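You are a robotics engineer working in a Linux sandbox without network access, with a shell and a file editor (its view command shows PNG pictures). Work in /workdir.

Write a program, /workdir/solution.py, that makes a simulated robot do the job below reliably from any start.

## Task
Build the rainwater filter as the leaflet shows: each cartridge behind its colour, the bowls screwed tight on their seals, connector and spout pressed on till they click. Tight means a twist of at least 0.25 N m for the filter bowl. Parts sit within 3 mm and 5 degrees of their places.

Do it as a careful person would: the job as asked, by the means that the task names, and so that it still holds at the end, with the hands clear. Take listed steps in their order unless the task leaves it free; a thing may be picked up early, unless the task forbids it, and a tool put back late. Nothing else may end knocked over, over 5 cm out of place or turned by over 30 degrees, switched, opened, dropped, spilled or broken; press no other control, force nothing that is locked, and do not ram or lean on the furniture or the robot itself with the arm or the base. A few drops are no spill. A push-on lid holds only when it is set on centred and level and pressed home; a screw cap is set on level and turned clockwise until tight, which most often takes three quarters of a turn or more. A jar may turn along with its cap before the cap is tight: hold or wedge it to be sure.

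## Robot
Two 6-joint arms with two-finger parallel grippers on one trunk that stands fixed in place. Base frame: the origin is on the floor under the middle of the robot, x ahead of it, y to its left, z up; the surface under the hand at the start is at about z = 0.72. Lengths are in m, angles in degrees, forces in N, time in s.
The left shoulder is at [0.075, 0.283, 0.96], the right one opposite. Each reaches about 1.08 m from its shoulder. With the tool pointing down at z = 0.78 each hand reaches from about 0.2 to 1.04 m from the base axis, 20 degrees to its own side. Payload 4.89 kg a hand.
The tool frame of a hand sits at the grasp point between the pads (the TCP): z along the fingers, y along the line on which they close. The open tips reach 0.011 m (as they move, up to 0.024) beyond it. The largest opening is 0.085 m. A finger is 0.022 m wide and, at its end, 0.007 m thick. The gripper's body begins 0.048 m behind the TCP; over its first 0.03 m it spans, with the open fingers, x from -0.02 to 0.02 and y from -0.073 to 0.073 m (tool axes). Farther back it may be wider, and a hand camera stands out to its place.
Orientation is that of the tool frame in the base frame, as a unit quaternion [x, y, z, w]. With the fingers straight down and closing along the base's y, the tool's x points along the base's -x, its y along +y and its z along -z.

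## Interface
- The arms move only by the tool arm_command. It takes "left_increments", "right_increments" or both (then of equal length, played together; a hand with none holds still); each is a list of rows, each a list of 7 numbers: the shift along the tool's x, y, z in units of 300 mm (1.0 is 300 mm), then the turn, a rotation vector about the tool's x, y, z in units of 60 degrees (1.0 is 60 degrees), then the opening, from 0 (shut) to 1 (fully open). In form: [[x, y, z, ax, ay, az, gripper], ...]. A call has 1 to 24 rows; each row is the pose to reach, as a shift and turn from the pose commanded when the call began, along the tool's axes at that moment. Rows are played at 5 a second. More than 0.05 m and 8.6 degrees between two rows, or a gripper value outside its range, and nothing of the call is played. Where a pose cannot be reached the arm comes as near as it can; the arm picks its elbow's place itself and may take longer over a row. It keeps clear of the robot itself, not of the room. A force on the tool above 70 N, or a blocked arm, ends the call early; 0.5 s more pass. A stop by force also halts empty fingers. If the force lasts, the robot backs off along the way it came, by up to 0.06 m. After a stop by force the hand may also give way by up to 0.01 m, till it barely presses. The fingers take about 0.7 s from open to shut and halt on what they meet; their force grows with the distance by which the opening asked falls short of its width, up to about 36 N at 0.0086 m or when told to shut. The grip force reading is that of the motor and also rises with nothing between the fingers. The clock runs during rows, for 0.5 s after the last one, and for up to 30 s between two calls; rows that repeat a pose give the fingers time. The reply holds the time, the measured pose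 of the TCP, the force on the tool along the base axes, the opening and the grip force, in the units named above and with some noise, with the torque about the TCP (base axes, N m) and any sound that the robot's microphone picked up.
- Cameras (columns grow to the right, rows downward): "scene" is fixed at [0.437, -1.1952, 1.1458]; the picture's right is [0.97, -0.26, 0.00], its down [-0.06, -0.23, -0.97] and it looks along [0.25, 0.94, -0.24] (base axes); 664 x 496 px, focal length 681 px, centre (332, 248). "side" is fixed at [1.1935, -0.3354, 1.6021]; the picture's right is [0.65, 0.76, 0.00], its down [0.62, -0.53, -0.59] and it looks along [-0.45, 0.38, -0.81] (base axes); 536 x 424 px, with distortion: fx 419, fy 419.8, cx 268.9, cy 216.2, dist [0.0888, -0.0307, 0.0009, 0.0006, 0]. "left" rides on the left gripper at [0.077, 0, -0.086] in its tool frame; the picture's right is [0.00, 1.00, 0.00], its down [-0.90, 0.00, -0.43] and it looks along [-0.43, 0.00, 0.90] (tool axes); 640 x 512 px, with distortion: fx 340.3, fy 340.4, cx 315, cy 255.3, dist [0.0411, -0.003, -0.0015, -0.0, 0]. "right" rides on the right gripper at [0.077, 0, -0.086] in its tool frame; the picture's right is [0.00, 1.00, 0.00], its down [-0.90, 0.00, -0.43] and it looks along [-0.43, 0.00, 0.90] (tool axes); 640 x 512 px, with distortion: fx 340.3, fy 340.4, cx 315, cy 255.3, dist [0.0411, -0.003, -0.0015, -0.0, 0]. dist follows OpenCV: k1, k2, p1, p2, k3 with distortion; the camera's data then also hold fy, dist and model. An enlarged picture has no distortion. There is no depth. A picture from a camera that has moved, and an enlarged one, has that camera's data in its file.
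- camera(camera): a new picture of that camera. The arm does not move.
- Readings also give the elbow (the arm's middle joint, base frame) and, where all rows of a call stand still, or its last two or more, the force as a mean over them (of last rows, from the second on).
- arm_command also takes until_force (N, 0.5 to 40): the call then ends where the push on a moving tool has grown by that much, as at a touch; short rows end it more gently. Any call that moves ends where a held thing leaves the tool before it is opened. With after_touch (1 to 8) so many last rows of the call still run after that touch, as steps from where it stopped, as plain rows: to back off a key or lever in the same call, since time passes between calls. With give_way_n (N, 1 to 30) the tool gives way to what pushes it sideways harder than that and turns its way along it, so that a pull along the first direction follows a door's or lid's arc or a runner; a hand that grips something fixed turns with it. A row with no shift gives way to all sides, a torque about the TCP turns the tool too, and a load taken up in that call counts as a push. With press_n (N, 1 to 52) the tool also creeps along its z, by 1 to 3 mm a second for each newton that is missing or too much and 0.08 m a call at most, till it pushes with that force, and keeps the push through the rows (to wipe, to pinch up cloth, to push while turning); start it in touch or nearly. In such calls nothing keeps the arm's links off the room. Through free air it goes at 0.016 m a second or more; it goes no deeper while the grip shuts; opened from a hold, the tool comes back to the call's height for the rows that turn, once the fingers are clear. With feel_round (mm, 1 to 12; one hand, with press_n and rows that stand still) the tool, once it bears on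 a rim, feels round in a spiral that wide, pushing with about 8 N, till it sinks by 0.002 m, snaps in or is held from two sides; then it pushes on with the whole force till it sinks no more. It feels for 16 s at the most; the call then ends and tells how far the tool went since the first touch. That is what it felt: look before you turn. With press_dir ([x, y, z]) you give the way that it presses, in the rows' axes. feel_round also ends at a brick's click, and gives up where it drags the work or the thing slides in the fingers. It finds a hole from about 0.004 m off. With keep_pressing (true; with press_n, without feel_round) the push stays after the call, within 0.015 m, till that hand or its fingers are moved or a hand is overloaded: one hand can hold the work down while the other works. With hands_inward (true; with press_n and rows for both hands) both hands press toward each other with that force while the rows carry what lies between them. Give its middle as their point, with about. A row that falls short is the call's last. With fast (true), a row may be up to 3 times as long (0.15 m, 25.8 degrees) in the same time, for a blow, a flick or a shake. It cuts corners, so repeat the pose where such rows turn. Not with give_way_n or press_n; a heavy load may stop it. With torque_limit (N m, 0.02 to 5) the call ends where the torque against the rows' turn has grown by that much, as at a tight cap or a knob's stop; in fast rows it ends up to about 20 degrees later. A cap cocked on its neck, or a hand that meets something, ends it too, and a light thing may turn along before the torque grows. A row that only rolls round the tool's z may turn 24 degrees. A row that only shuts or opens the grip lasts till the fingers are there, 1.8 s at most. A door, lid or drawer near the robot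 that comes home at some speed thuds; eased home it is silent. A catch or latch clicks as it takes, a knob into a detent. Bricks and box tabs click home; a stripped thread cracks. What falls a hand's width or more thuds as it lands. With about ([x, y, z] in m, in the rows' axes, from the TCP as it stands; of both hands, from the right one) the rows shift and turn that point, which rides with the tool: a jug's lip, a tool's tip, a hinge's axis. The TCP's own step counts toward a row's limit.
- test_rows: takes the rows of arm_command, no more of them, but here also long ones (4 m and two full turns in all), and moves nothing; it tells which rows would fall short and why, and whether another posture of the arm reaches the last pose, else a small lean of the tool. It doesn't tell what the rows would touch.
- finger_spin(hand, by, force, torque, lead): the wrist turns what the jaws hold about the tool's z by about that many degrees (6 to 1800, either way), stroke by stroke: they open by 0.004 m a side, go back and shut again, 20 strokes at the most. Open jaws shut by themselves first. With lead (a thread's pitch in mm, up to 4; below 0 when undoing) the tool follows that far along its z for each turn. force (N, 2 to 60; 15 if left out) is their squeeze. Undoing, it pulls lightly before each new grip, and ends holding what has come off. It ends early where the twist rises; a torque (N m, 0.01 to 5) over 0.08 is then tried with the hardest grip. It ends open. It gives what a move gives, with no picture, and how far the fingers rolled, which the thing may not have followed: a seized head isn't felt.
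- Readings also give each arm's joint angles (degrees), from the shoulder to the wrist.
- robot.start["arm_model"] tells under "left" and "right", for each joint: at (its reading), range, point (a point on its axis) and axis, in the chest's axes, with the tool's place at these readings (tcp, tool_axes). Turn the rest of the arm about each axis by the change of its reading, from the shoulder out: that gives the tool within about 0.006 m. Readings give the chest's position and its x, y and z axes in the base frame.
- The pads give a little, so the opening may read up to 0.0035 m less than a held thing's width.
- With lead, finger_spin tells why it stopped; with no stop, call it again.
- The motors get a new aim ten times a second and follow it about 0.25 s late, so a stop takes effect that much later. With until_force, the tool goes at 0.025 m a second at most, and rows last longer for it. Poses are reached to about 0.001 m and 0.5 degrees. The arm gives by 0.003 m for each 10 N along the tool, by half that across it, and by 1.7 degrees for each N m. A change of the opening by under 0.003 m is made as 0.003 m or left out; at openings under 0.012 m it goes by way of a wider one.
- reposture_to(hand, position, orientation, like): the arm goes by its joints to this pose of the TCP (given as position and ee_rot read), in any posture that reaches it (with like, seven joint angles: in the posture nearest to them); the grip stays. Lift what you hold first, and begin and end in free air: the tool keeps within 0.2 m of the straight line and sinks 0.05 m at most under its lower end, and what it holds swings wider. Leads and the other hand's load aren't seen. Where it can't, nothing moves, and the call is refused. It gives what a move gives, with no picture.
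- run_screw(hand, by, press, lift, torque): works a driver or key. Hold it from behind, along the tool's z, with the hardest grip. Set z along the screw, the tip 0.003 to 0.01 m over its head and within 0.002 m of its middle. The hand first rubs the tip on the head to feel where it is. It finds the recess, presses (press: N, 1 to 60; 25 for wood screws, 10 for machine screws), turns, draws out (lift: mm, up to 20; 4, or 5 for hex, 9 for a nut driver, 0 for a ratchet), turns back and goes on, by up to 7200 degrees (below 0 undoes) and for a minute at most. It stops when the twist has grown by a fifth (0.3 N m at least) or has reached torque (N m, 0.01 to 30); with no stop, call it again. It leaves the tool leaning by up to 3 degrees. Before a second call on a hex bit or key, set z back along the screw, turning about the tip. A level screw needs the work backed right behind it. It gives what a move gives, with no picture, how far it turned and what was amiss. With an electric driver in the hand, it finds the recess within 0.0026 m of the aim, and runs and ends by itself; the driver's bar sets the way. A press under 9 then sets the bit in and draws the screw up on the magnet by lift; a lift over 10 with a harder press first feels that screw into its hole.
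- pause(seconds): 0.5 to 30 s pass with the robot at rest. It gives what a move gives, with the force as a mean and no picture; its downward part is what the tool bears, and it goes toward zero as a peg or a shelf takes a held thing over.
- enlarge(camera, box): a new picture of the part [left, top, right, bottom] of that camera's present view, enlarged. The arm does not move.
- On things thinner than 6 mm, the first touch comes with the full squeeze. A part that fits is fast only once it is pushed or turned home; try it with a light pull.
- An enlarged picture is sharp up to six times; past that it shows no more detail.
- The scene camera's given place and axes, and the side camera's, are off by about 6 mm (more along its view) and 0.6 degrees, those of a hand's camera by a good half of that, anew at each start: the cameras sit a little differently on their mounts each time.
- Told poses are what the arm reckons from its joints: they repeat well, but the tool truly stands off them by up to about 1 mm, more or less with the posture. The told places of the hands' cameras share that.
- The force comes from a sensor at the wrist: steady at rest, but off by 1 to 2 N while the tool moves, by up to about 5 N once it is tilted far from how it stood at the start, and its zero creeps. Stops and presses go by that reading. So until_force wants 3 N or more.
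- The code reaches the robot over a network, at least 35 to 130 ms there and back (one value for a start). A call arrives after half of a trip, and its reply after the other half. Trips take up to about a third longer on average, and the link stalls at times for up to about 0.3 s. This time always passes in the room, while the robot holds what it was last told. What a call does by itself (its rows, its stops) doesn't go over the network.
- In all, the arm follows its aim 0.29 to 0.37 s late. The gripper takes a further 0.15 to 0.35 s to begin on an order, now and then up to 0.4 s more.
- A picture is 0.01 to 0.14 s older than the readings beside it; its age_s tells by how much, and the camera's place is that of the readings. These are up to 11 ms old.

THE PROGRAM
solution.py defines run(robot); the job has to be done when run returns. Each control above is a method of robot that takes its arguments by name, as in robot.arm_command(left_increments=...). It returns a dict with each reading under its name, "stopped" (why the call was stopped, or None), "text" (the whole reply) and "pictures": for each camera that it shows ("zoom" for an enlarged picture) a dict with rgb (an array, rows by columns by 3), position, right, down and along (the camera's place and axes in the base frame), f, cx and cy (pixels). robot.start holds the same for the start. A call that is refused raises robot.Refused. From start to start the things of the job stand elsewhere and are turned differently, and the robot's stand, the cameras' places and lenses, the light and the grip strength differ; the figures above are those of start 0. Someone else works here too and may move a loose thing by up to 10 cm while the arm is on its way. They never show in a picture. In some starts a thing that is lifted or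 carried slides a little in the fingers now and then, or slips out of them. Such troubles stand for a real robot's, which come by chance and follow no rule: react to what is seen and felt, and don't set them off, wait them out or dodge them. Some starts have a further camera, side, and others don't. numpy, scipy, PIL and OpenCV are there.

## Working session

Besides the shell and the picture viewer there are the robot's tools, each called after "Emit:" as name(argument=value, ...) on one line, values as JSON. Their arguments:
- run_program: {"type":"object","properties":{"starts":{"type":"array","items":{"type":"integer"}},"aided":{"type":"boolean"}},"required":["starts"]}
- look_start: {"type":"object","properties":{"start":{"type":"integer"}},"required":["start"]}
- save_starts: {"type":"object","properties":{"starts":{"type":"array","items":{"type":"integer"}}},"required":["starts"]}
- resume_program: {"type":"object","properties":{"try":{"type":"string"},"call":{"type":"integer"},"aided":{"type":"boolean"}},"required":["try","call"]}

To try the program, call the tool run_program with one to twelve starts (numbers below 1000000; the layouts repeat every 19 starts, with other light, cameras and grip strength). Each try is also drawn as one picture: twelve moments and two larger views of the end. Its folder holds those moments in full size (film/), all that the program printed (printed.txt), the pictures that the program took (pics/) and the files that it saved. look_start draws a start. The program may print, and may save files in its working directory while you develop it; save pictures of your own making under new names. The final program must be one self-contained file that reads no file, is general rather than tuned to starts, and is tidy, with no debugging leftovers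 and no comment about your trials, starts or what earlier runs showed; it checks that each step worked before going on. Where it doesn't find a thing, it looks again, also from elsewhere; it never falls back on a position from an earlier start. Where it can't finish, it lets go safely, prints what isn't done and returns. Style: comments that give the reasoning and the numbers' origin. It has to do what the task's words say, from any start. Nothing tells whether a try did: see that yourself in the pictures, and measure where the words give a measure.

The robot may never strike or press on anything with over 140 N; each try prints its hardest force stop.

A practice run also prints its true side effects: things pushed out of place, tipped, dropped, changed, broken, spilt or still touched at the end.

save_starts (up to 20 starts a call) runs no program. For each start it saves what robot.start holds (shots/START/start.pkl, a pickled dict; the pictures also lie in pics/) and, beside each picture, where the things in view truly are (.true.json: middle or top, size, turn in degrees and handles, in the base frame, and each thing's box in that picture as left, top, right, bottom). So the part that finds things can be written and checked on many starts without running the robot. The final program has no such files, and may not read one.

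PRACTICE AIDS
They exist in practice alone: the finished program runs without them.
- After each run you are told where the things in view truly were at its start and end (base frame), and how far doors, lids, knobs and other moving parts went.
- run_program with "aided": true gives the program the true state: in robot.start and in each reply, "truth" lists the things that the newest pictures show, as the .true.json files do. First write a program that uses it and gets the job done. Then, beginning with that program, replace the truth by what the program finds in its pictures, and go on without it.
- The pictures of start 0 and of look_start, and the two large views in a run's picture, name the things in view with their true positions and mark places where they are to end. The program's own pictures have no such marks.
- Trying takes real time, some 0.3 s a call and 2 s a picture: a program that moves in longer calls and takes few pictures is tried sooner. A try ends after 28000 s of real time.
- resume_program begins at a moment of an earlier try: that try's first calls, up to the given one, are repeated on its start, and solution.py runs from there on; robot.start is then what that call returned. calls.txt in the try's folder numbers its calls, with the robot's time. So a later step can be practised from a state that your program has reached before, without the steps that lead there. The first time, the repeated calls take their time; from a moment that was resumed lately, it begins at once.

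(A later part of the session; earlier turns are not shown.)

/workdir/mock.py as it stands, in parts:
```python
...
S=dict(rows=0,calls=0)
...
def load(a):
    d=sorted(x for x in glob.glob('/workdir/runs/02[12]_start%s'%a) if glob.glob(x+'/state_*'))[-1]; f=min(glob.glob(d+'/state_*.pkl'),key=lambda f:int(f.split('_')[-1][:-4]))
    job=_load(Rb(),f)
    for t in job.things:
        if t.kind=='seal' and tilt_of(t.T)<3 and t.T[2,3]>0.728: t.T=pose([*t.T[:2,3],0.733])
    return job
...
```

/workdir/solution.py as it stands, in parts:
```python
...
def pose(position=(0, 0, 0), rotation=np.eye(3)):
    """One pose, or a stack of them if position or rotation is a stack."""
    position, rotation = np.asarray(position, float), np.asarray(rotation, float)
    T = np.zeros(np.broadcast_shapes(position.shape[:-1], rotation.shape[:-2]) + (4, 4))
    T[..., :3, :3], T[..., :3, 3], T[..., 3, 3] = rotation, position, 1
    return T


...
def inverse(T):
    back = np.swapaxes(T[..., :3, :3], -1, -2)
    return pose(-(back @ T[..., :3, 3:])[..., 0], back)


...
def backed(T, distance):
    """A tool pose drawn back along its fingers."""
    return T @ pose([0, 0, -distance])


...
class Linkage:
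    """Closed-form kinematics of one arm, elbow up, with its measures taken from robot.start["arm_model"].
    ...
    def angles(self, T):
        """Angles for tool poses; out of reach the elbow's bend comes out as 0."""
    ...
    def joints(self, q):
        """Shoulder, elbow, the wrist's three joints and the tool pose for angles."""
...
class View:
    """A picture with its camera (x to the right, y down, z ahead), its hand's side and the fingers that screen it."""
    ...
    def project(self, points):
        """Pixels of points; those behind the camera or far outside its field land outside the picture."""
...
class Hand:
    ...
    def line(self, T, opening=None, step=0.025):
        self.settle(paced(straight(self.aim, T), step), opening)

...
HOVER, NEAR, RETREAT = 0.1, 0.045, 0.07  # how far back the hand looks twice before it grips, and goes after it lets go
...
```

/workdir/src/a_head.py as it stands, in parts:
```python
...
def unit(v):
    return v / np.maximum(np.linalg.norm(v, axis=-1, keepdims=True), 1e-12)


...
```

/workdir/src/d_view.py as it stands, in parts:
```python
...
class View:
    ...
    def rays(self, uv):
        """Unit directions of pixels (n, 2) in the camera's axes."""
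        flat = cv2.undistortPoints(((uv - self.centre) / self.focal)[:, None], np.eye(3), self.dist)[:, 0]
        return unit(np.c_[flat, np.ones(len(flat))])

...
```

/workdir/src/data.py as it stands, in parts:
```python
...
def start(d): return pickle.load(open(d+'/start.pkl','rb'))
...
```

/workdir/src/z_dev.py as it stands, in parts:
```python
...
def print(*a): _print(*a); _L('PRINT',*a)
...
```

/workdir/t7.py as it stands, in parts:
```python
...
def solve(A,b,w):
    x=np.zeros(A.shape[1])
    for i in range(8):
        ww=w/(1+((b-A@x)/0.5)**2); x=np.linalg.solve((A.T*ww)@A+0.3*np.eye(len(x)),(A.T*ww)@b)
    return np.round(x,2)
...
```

```bash
cd /workdir && cat > /tmp/rail.py <<'E'
import pickle, json, numpy as np, cv2, sys
sys.path.insert(0,'/workdir')
import solution as S
from PIL import Image, ImageDraw
np.set_printoptions(precision=3,suppress=True)
st=pickle.load(open('shots/308/start.pkl','rb'))
print(json.load(open('shots/308/pics/000_side.true.json')))
V={k:S.View(st['pictures'][k]) for k in st['pictures']}
arm=S.Linkage(st['arm_model']['left'],np.array(st['chest position']))
tool0=S.pose(st['left_position'],S.Rotation.from_quat(st['left_ee_rot']).as_matrix())
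mount=S.inverse(tool0)@V['left'].T
j=json.load(open('runs/031_start308/pics/142_left.json'))
C=S.pose(j['position'],np.array([j['right'],j['down'],j['along']]).T)
T=C@S.inverse(mount)
print('HOVER,NEAR',S.HOVER,S.NEAR)
for d in (0,S.HOVER-S.NEAR,S.HOVER):
    P=S.backed(T,-d); q=arm.angles(P); print(d,'tcp',P[:3,3],'z',P[:3,2],'q',q); print(arm.joints(q)[0])
for k in ('scene','side'):
    im=Image.fromarray(st['pictures'][k]['rgb']).resize(tuple(V[k].size*2)); dr=ImageDraw.Draw(im)
    for d,c in ((0,'red'),(S.HOVER-S.NEAR,'yellow')):
        P=S.backed(T,-d); pts=np.r_[arm.joints(arm.angles(P))[0],[P[:3,3]]]
        uv=V[k].project(pts)*2; dr.line([tuple(u) for u in uv],fill=c,width=2)
    im.save(f'/tmp/rail_{k}.png')
E
python3 /tmp/rail.py
```

```text
{'time_s': 0.0, 'things': [{'name': 'filter base', 'centre': [0.574, 0.392, 0.754], 'size': [0.36, 0.1, 0.068], 'yaw': 151.0, 'tilt': 0, 'foot_top_z': [0.72, 0.788], 'box': [232, 214, 315, 285]}, {'name': 'bowl seal', 'centre': [0.692, 0.108, 0.735], 'size': [0.06, 0.06, 0.005], 'yaw': -73.0, 'tilt': 0, 'foot_top_z': [0.733, 0.738], 'box': [282, 332, 307, 359]}, {'name': 'white cartridge', 'centre': [0.566, 0.719, 0.77], 'size': [0.04, 0.04, 0.1], 'yaw': -21.0, 'tilt': 0, 'foot_top_z': [0.72, 0.82], 'box': [241, 132, 255, 164]}, {'name': 'bowl seal', 'centre': [0.773, 0.133, 0.735], 'size': [0.06, 0.06, 0.005], 'yaw': -73.0, 'tilt': 0, 'foot_top_z': [0.733, 0.738], 'box': [316, 321, 342, 347]}, {'name': 'blue cartridge', 'centre': [0.386, 0.601, 0.77], 'size': [0.04, 0.04, 0.1], 'yaw': -13.0, 'tilt': 0, 'foot_top_z': [0.72, 0.82], 'box': [177, 159, 196, 191]}, {'name': 'bowl seal', 'centre': [0.854, 0.158, 0.735], 'size': [0.06, 0.06, 0.005], 'yaw': -73.0, 'tilt': 0, 'foot_top_z': [0.733, 0.738], 'box': [349, 312, 375,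 337]}, {'name': 'black cartridge', 'centre': [0.587, 0.601, 0.77], 'size': [0.04, 0.04, 0.1], 'yaw': -21.0, 'tilt': 0, 'foot_top_z': [0.72, 0.82], 'box': [247, 160, 261, 192]}, {'name': 'filter bowl', 'centre': [0.21, 0.59, 0.78], 'size': [0.058, 0.058, 0.12], 'yaw': -26.0, 'tilt': 0, 'foot_top_z': [0.72, 0.84], 'box': [109, 154, 140, 196]}, {'name': 'filter bowl', 'centre': [0.333, 0.696, 0.78], 'size': [0.058, 0.058, 0.12], 'yaw': -40.0, 'tilt': 0, 'foot_top_z': [0.72, 0.84], 'box': [159, 130, 185, 171]}, {'name': 'filter bowl', 'centre': [0.391, 0.765, 0.78], 'size': [0.058, 0.058, 0.12], 'yaw': -46.0, 'tilt': 0, 'foot_top_z': [0.72, 0.84], 'box': [182, 114, 206, 155]}, {'name': 'hose connector', 'centre': [0.94, 0.258, 0.748], 'size': [0.03, 0.029, 0.056], 'yaw': -55.0, 'tilt': 0, 'foot_top_z': [0.72, 0.776], 'box': [383, 277, 399, 295]}, {'name': 'swivel spout', 'centre': [0.958, 0.324, 0.728], 'size': [0.071, 0.022, 0.133], 'yaw': -90.0, 'tilt': 94, 'foot_top_z': [0.712, 0.744], 'box': [366, 251, 419, 279]}, {'name': 'seal rest', 'centre': [0.773, 0.133, 0.726], 'size': [0.25, 0.07, 0.013], 'yaw': 17.0, 'tilt': 0, 'foot_top_z': [0.72, 0.733], 'box': [274, 308, 384, 368]}]}
HOVER,NEAR 0.1 0.045
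0 tcp [0.487 0.858 0.839] z [ 0.249 -0.435 -0.865] q [ 67.839  33.197  93.42  -19.671 -23.255 132.456]
[[0.06  0.42  0.96 ]
 [0.148 0.635 1.316]
 [0.267 0.927 1.082]
 [0.391 0.876 1.082]
 [0.426 0.963 1.048]]
0.05500000000000001 tcp [0.5   0.834 0.791] z [ 0.249 -0.435 -0.865] q [ 65.855  36.174  97.396 -18.853 -23.91  130.412]
[[0.06  0.42  0.96 ]
 [0.163 0.649 1.303]
 [0.279 0.908 1.033]
 [0.401 0.853 1.033]
 [0.44  0.939 1.001]]
0.1 tcp [0.511 0.814 0.752] z [ 0.249 -0.435 -0.865] q [ 64.165  39.241  99.879 -18.133 -24.446 128.655]
[[0.06  0.42  0.96 ]
 [0.177 0.662 1.289]
 [0.289 0.893 0.993]
 [0.41  0.834 0.993]
 [0.451 0.92  0.962]]
```

View /tmp/rail_scene.png

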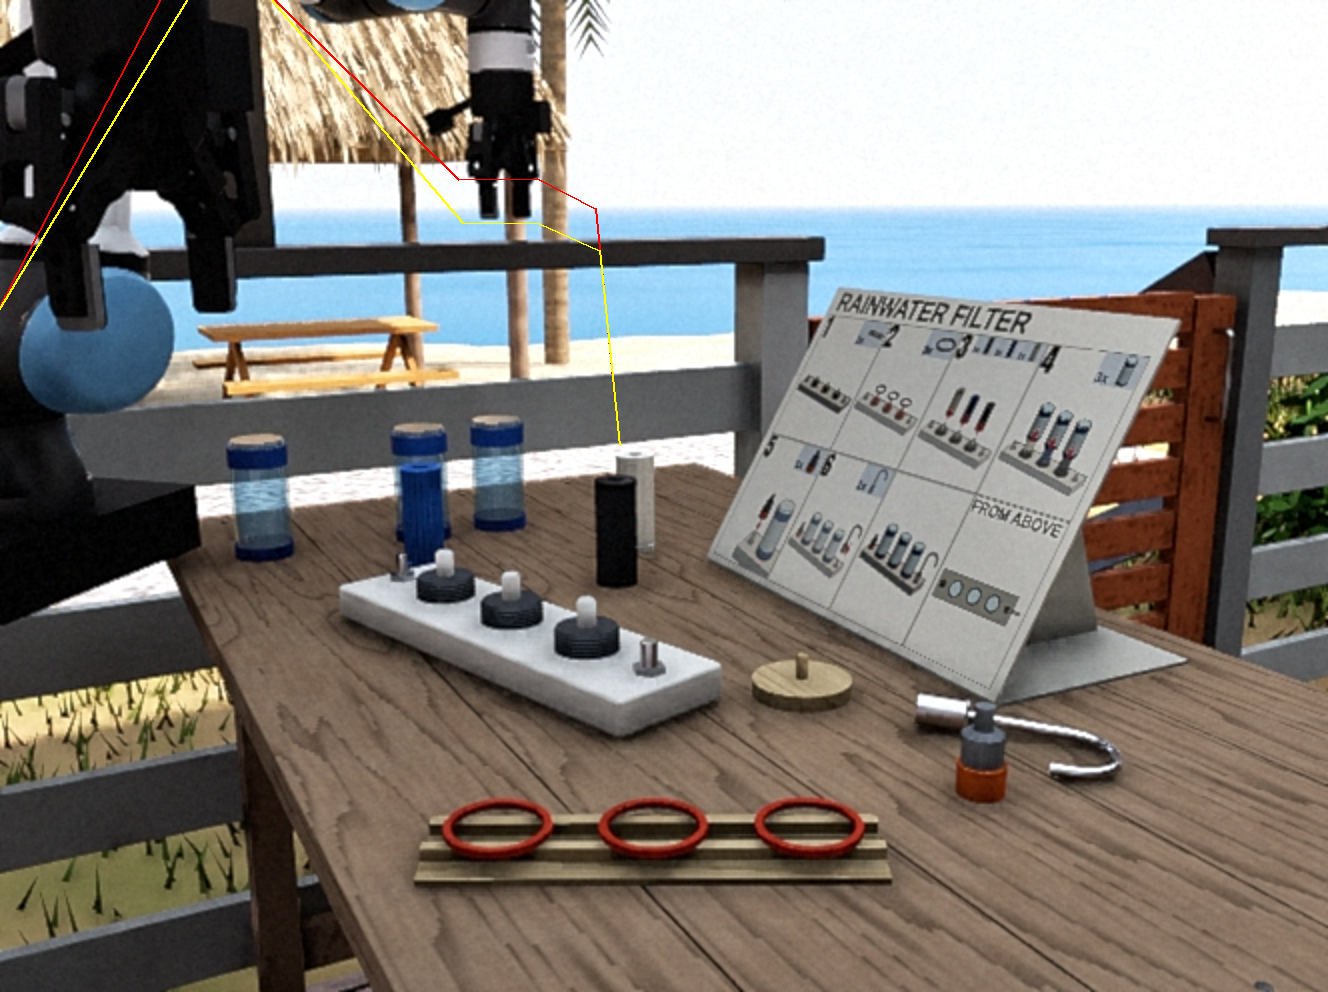

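View /tmp/rail_side.png

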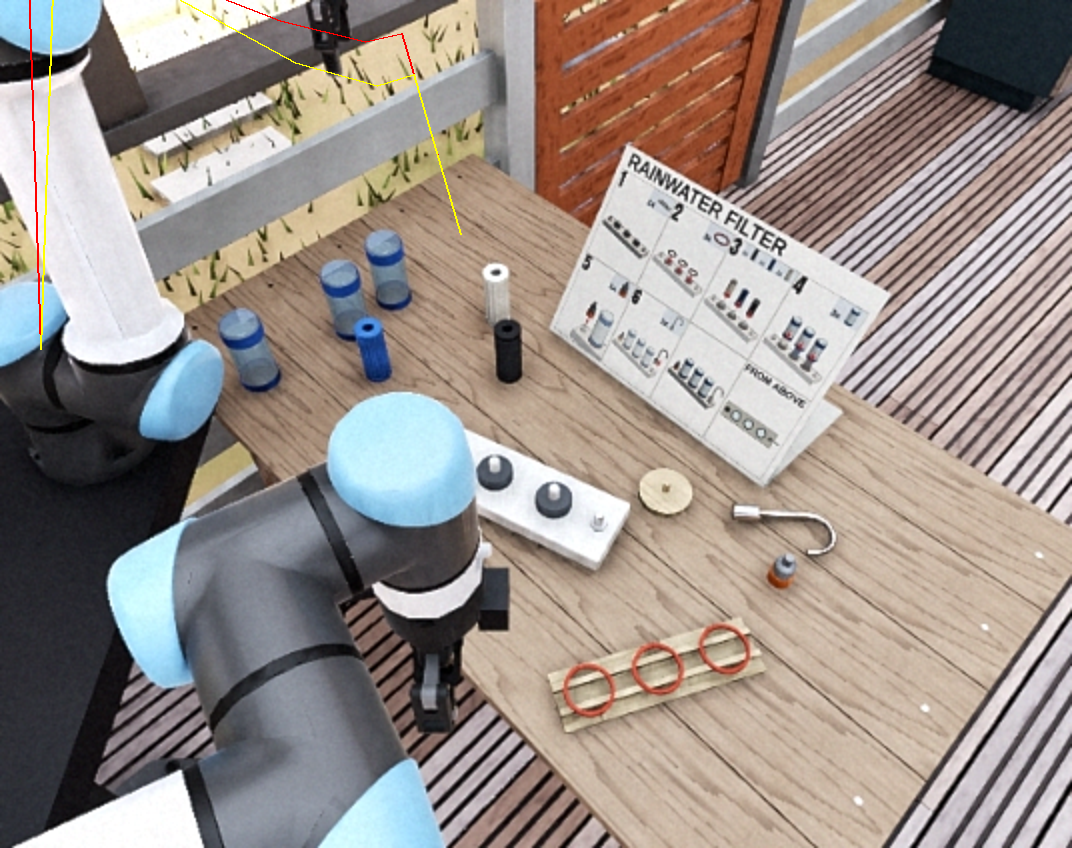

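```bash
cd /workdir && cat >> /tmp/rail.py <<'E'
def ray(k,uv): v=V[k]; return v.eye, v.T[:3,:3]@v.rays(np.array([uv],float)/2)[0]
def plane(k,a,b):
    e,ra=ray(k,a); _,rb=ray(k,b); n=S.unit(np.cross(ra,rb)); return n,n@e
def atz(k,uv,z):
    e,r=ray(k,uv); return e+r*(z-e[2])/r[2]
# near lower edge of top rail
n1,d1=plane('side',(105,157),(470,3)); n2,d2=plane('scene',(180,278),(805,260))
dirn=S.unit(np.cross(n1,n2)); p=np.linalg.solve(np.array([n1,n2,[1,0,0]]),[d1,d2,0.3])
print('rail lower near edge',p,dirn)
c=[atz('side',u,0.72) for u in ((190,310),(475,152),(905,840),(1072,595))]
print('table corners',np.array(c))
nrm=S.unit(np.cross(S.EZ,c[1]-c[0])); print('normal',nrm,'table end',nrm@c[0],'rail',nrm@p)
for t in json.load(open('shots/308/pics/000_side.true.json'))['things']: print(t['name'],round(nrm@np.array(t['centre']),3))
for d in (0,0.055):
    P=S.backed(T,-d); print(d,arm.joints(arm.angles(P))[0]@nrm, P[:3,3]@nrm)
E
python3 /tmp/rail.py | tail -24; sed -n 1,80p mock.py; cat replay.py | head -60; cat src/z_dev.py | head -120
```

```text
 [0.289 0.893 0.993]
 [0.41  0.834 0.993]
 [0.451 0.92  0.962]]
rail lower near edge [0.3   1.014 0.974] [0.737 0.676 0.003]
table corners [[ 0.066  0.727  0.72 ]
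 [ 0.503  1.161  0.72 ]
 [ 1.012 -0.038  0.72 ]
 [ 1.288  0.24   0.72 ]]
normal [-0.705  0.709  0.   ] table end 0.4692449102476442 rail 0.5080665723760455
filter base -0.126
bowl seal -0.411
white cartridge 0.111
bowl seal -0.45
blue cartridge 0.154
bowl seal -0.49
black cartridge 0.013
filter bowl 0.271
filter bowl 0.259
filter bowl 0.267
hose connector -0.479
swivel spout -0.445
seal rest -0.45
0 [0.256 0.347 0.47  0.346 0.383] 0.26584970564588006
0.055 [0.256 0.346 0.448 0.322 0.356] 0.23921101678767215
# offline planning on saved survey states: mock.py start...
import sys,os,glob,time,pickle
os.makedirs('/tmp/mk',exist_ok=True)
ARGS=sys.argv[1:]
MODS=('a_head','b_arm','c_shapes','c_models','d_view','e_see','f_search','g_hand','h_plan','i_bench','j_job')
for m in MODS: exec(compile(open(f'/workdir/src/{m}.py').read(),m,'exec'))
z=open('/workdir/src/z_dev.py').read(); exec(z[:z.index('_print=print')]); exec(z[z.index('def _load'):z.index('def _step')])
class Rb:
    class Refused(Exception): pass
    start=None
S=dict(rows=0,calls=0)
def play(h,poses,opening=None,**o):
    h.opening=h.opening if opening is None else opening
    P=np.r_[h.aim[None],poses]; d,a=gap(P[:-1],P[1:])
    if d.max()>0.05 or a.max()>8.6: print('   STEP',d.max(),a.max())
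    if h.arm.slack(poses).min()<-3: print('   SLACK',h.arm.slack(poses).min(),h.arm.angles(poses)[h.arm.slack(poses).argmin()])
    if h.side=='left':
        J=h.arm.joints(h.arm.angles(poses))[0][:,2]; J=J[(J[:,0]>0.52)&(J[:,0]<0.85)]; S['y']=max(S.get('y',0),J[:,1].max(initial=0))
    h.aim=poses[-1]; S['rows']+=len(poses); S['calls']+=1
    h.reply=dict(h.reply); h.reply[h.side+'_position']=h.aim[:3,3]; h.reply[h.side+'_ee_rot']=Rotation.from_matrix(h.aim[:3,:3]).as_quat(); h.reply[h.side+'_width']=h.opening or S['w']
    if h.load: h.load.T=h.measured@h.hold
    return False
Hand.play=play; Hand.snap=lambda h,*a:None
Job.read_heading=Bench.measure=Bench.review=Job.measure_hold=lambda *a,**k:None
agreement=lambda *a:(1,100)
def lower(s,hand,goal,target):
    hand.line(target(goal.release)); hand.load.clicked=goal.way=='press'; return True
Job.lower=lower; Job.press_home=staticmethod(lambda h:True)
def settle_seal(s,seal,goal):
    s.look(s.where(goal)[:3,3],0.2)
Job.settle_seal=settle_seal
def screw(s,b):
    t=time.time(); hand,grip,first,sweep=s.plan_strokes(b); s.travel(hand,backed(b.T@turn(EZ,first)@grip.T,NEAR),grip.opening); S['line']+=' [%s%.0f/%d]'%(hand.side[0],180-tilt_of(grip.T),sweep); b.seat=shifted(b.seat,-0.009*EZ); s.update(s.base,s.base.T)
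Job.screw=screw; ATTEMPTS=7
def catch_up(s):
    if not s.things[-1].sure and s.things[-1].T is not None and not s.things[-1].missed: s.things[-1].sure=True
    if any(t.missed for t in s.things): raise Trouble("missed")
Bench.catch_up=catch_up
_ch=Job.choose
def choose(s,k,g):
    t=time.time(); p=_ch(s,k,g); S['w']=p.grip.width; T=s.where(p.goal)@p.spin@p.grip.T
    S['line']+=' %s:%s%.0f(%.0f,%.0f)%s%s'%(p.part.kind[:3],p.hand.side[0],p.cost,180-tilt_of(p.part.T@p.grip.T),180-tilt_of(T),'' if p.goal is g else '>'+(p.goal.on.kind+'%.0f'%heading(p.goal.T[:3,0]) if p.goal.on else 'set'),' t%.0f'%(time.time()-t) if time.time()-t>3 else '')
    return p
Job.choose=choose
def load(a):
    d=sorted(x for x in glob.glob('/workdir/runs/02[12]_start%s'%a) if glob.glob(x+'/state_*'))[-1]; f=min(glob.glob(d+'/state_*.pkl'),key=lambda f:int(f.split('_')[-1][:-4]))
    job=_load(Rb(),f)
    for t in job.things:
        if t.kind=='seal' and tilt_of(t.T)<3 and t.T[2,3]>0.728: t.T=pose([*t.T[:2,3],0.733])
    return job
if __name__=='__main__':
  for a in ARGS:
    job=load(a); S.update(line='',rows=0,calls=0,y=0); t=time.time()
    try:
        for name,kind,goal in job.steps(job.colours): job.mount(kind,goal)
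        job.park()
    except Trouble as e: S['line']+=' FAIL %s'%e
    print(a,int(a)%19,S['line'],'rows',S['rows'],'maxy %.2f'%S['y'],'cpu %.0f'%(time.time()-t),flush=True)
def built(a,upto=10):
    job=load(a); S.update(line='',rows=0,calls=0); steps=job.steps(job.colours)
    for name,kind,goal in steps[:upto]:
        part=[t for t in job.things if t.kind==kind and t.seat is None][0]; part.seat=goal.T; part.clicked=True
    job.update(job.base,job.base.T)
    for h in job.hands: h.aim=h.parked
    return job,steps
# replay.py solutionfile rundir...: feeds a recorded try to a program and checks that it makes the same calls
import sys,pickle,glob,json,numpy as np,time
from PIL import Image
class Differ(BaseException): pass
class Rb:
    class Refused(Exception): pass
    def __init__(s,d):
        s.d=d; s.start=pickle.load(open(d+'/start.pkl','rb')); s.f=open(d+'/calls.pkl','rb'); s.n=0; s.worst=0
        s.pics=sorted(p for p in glob.glob(d+'/pics/*.png') if '/000_' not in p); s.k=0
    def __getattr__(s,name):
        def g(**kw):
            n,nm,k,rep=pickle.load(s.f); s.n=n
            if nm!=name or set(k)!=set(kw): raise Differ((n,nm,name,list(k),list(kw)))
            for key in k:
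                if isinstance(k[key],str): ok=k[key]==kw[key]
                else:
                    ok=np.shape(k[key])==np.shape(kw[key])
                    if ok: e=np.abs(np.array(k[key],float)-np.array(kw[key],float)).max(); s.worst=max(s.worst,e); ok=e<1e-3
                if not ok: raise Differ((n,key,np.shape(k[key]),np.shape(kw[key]),s.worst))
            for c,p in rep.get('pictures',{}).items():
                f=s.pics[s.k]; s.k+=1; assert c in f or 'zoom' in f,(f,c,n); p['rgb']=np.array(Image.open(f).convert('RGB'))
            rep.pop('truth',None); return rep
        return g
for d in sys.argv[2:]:
    ns={'__name__':'sol'}; exec(compile(open(sys.argv[1]).read(),sys.argv[1],'exec'),ns); r=Rb(d); t=time.time()
    try: ns['run'](r); print(d,'same through',r.n,'worst %.1e'%r.worst,'t %.0f'%(time.time()-t),flush=True)
    except Differ as e: print(d,'DIFFERS',e,flush=True)
import time,pickle,traceback,json,os,copy,resource
np.set_printoptions(suppress=True,linewidth=170,precision=1)
class _D: n=0; clock=0; log=None; truth=None; cpu=0; job=None; depth=0; rec=[]
def _L(*a):
    _D.log.write('%4d %5.0f '%(_D.n,_D.clock)+' '.join(str(x) for x in a)+'\n'); _D.log.flush()
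def _P(T): return 'None' if T is None else '(%.1f %.1f %.1f|h%.1f t%.1f)'%(*(T[:3,3]*1e3),heading(T[:3,0]),tilt_of(T))
_print=print
def print(*a): _print(*a); _L('PRINT',*a)
class _Robot:
    def __init__(s,r): s.r=r; s.start=r.start; s.Refused=r.Refused
    def __getattr__(s,name):
        f=getattr(s.r,name)
        def g(**kw):
            cpu=time.process_time()-_D.cpu
            try: rep=f(**kw)
            except s.Refused as e: _D.n+=1; _L('REFUSED',e); raise
            _D.cpu=time.process_time(); _D.n+=1; _D.clock=rep.get('clock',_D.clock)
            pickle.dump((_D.n,name,kw,{k:({c:{a:b for a,b in p.items() if a!='rgb'} for c,p in v.items()} if k=='pictures' else v) for k,v in rep.items()}),_D.calls); _D.calls.flush()
            if rep.get('truth') is not None: _D.truth=rep['truth']
            if name=='arm_command':
                side=[k for k in kw if 'increments' in k][0].split('_')[0]; rows=kw[side+'_increments']
                extra=[l for l in rep['text'].split('\n') if not l.startswith(('left','right','chest','clock')) and l.strip()]
                T=pose(rep[side+'_position'],Rotation.from_quat(rep[side+'_ee_rot']).as_matrix())
                _L('   .',side[0],len(rows),{k:v for k,v in kw.items() if 'incr' not in k and k!='press_dir'} or '',_P(T),'w%.1f'%(rep[side+'_width']*1e3),'F',np.array(rep[side+'_ft_force']),'Tz%.2f'%rep[side+'_torque'][2],'cpu%.1f'%cpu if cpu>0.5 else '',' | '.join(extra)[:260].replace('the force on the tool changed by as much as was asked','TOUCH').replace('; the commanded pose is now the measured one',''))
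            else: _L('   .',name,kw.get('camera'),'cpu%.1f'%cpu if cpu>0.5 else '')
            return rep
        return g
_NAMES={'filter base':'base','bowl seal':'seal','filter bowl':'bowl','hose connector':'connector','swivel spout':'spout','seal rest':'rest','spout stand':'stand','filter leaflet':'leaflet'}
def _err(kind,T,truth=None):
    truth=truth or _D.truth
    if not truth or T is None: return ''
    P=carry(T,SHAPES[kind].skin(0.004)) if kind not in _err.c else carry(T,_err.c[kind])
    if kind not in _err.c: _err.c[kind]=SHAPES[kind].skin(0.004)
    Q=_err.c[kind]; c=carry(T,((Q.min(0)+Q.max(0))/2)[None])[0]
    if kind=='connector': c=carry(T,np.array([[0,0,0.0285]]))[0]
    ts=[t for t in truth if _NAMES.get(t['name'],t['name'])==kind]
    if not ts: return 'err ?'
    t=min(ts,key=lambda t:np.linalg.norm(c-t['centre']))
    return 'err %s yaw %.1f tilt %.1f'%((c-t['centre'])*1e3,wrap(heading(T[:3,0])-t['yaw']) if kind in('base','spout','rest') else 0,t['tilt'])
_err.c={}
def _wrap(cls,name,before=None,after=None):
    f=getattr(cls,name)
    def g(self,*a,**k):
        if before: before(self,*a,**k)
        r=f(self,*a,**k)
        if after: after(self,r,*a,**k)
        return r
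    setattr(cls,name,g)
def _snapped(h,v,*a): v.n=_D.n; v.truth=_D.truth
_wrap(Hand,'snap',after=_snapped)
def _sh(s): return (s.frames,s.halves,s.forms,s.paints)
_fit=fit
def fit(shape,T,freedom,others,views,tolerance):
    if len(freedom)==6 and abs(np.linalg.norm(freedom[0,:3])-0.004)<1e-6 and tilt_of(T)>1: return _fit(shape,T,freedom,others,views,tolerance)
    r=_fit(shape,T,freedom,others,views,tolerance); kind=([k for k in SHAPES if SHAPES[k] is shape]+['spout' if len(shape)==STEM else 'base'])[0]
    pickle.dump(dict(n=_D.n,kind=kind,T0=T,freedom=freedom,others=_sh(others),tol=tolerance,r=r,truth=getattr(views[0],'truth',None),
        views=[(v.n,v.side,v.T,v.focal,v.centre,v.dist,_sh(v.screen),_D.job.hands[HANDS.index(v.side)].tint) for v in views]),_D.fits); _D.fits.flush()
    _D.lastfit=r
    return r
_refine=refine
def refine(kind,T,others,views,tol,*a):
    r=_refine(kind,T,others,views,tol,*a); _L('      refine',kind,[v.n for v in views],'rating %.2f'%r[1],'moved',(r[0][:3,3]-T[:3,3])*1e3,_P(r[0]),_err(kind,r[0],views[0].truth)); return r
_wrap(Bench,'find',after=lambda s,r,t,*a,**k:_L('  find',t.kind,r,_P(t.T),_err(t.kind,t.T) if r else ''))
_wrap(Bench,'seek',before=lambda s,t:_L('  seek',t.kind))
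_wrap(Bench,'read_labels',after=lambda s,r:_L('labels',r,_P(s.base.T),_err('base',s.base.T)))
_wrap(Job,'measure_hold',before=lambda s,h,v:setattr(_D,'h',h.load.T),after=lambda s,r,h,v:_L('  hold',h.load.kind,'q%.2f w%.0f'%_D.lastfit[1:],'moved',(h.load.T[:3,3]-_D.h[:3,3])*1e3,_P(h.load.T),_err(h.load.kind,h.load.T)))
_wrap(Job,'seal_pose',after=lambda s,r,p,home,v:_L('  sealpose','off',(r[:3,3]-home[:3,3])*1e3,'tilt %.1f'%tilt_of(r),_err('seal',r)))
_wrap(Job,'finish',after=lambda s,r,p,g:_L('  DONE',p.kind,p.turned,_err(p.kind,p.T)))
_wrap(Job,'read_heading',after=lambda s,r,p,g:_L('  HEADING',_P(p.T),_err('spout',p.T)))
_wrap(Job,'poke',before=lambda s,p,a,b,c,f:_L('  POKE',f))
_wrap(Job,'choose',after=lambda s,p,k,g:_L('PLAN',p.part.kind,_P(p.part.T),p.hand.side,'cost %.0f'%p.cost,'grip',_P(p.grip.T),'way',p.goal.way,'final' if p.goal is g else _P(s.where(p.goal))))
_wrap(Job,'plan_strokes',after=lambda s,r,b:_L('STROKES',r[0].side,'lean %.0f'%(180-tilt_of(r[1].T)),r[2:]))
def _save(job,name):
    j=copy.copy(job); j.hands=[copy.copy(h) for h in job.hands]; j.things=[copy.copy(t) for t in job.things]
    for h in j.hands: h.robot=None; h.reply={k:v for k,v in h.reply.items() if k!='pictures'}; h.load=None
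    for t in j.things: t.views=[]
    d=dict(job.__dict__); d.update(hands=[h.__dict__|{'arm':None} for h in j.hands],things=[t.__dict__ for t in j.things],base=None,hand=job.hands.index(job.hand),n=_D.n)
    pickle.dump({k:v for k,v in d.items() if k not in('crowded','robot','stand')},open(name,'wb'))
def _load(robot,name):
    d=pickle.load(open(name,'rb')); now=robot.start; robot.start=pickle.load(open(os.path.dirname(name)+'/start.pkl','rb')); job=Job(robot)
    for h,x in zip(job.hands,d.pop('hands')): h.__dict__.update({k:v for k,v in x.items() if k not in('robot','arm')})
    for t,x in zip(job.things,d.pop('things')): t.__dict__.update(x)
    job.hand=job.hands[d.pop('hand')]; d.pop('base'); d.pop('stand',0); _D.n=d.pop('n'); job.__dict__.update(d)
    if not len(job.ground): job.ground=np.concatenate([carry(t.T,part_body(t.kind).centres) for t in job.things if t.sure])
    return job
def _step(job,kind,goal):
    _L('==== STEP',kind,'x',goal.T[0,3],'mem',resource.getrusage(0).ru_maxrss//1024); _save(job,'state_%d.pkl'%_D.n)
_wrap(Job,'mount',before=_step)
_wrap(Job,'__init__',after=lambda s,r,*a:setattr(_D,'job',s))
_wrap(Job,'steps',before=lambda s,c:setattr(s,'colours',c))
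_run=run
def run(robot):
    _D.log=open('log.txt','w'); _D.fits=open('fits.pkl','wb'); _D.calls=open('calls.pkl','wb'); _D.cpu=time.process_time(); robot=_Robot(robot); t=time.time()
    try:
        if DEV_MODE[0]=='exp':
            experiment(robot)
        elif DEV_MODE[0]=='resume':
            job=_load(robot,DEV_MODE[1]); pickle.dump(robot.start,open('start.pkl','wb'))
            steps=job.steps(job.colours)
            for name,kind,goal in steps[int(DEV_MODE[2]):int(DEV_MODE[3])]: job.mount(kind,goal)
            job.park()
        else:
            pickle.dump(robot.start,open('start.pkl','wb'))
            if DEV_MODE[0]=='survey':
                job=Job(robot); job.survey(); job.steps(job.read_labels()); job.catch_up(); _save(job,'state_%d.pkl'%_D.n)
                for x in job.things: _L('THING',x.kind,x.sure,_P(x.T),_err(x.kind,x.T,robot.start.get('truth')))
            else: _run(robot)
    except Exception: _L(traceback.format_exc()); _print(traceback.format_exc()[-600:])
    _L('END real %.0f cpu %.0f'%(time.time()-t,time.process_time()))
```

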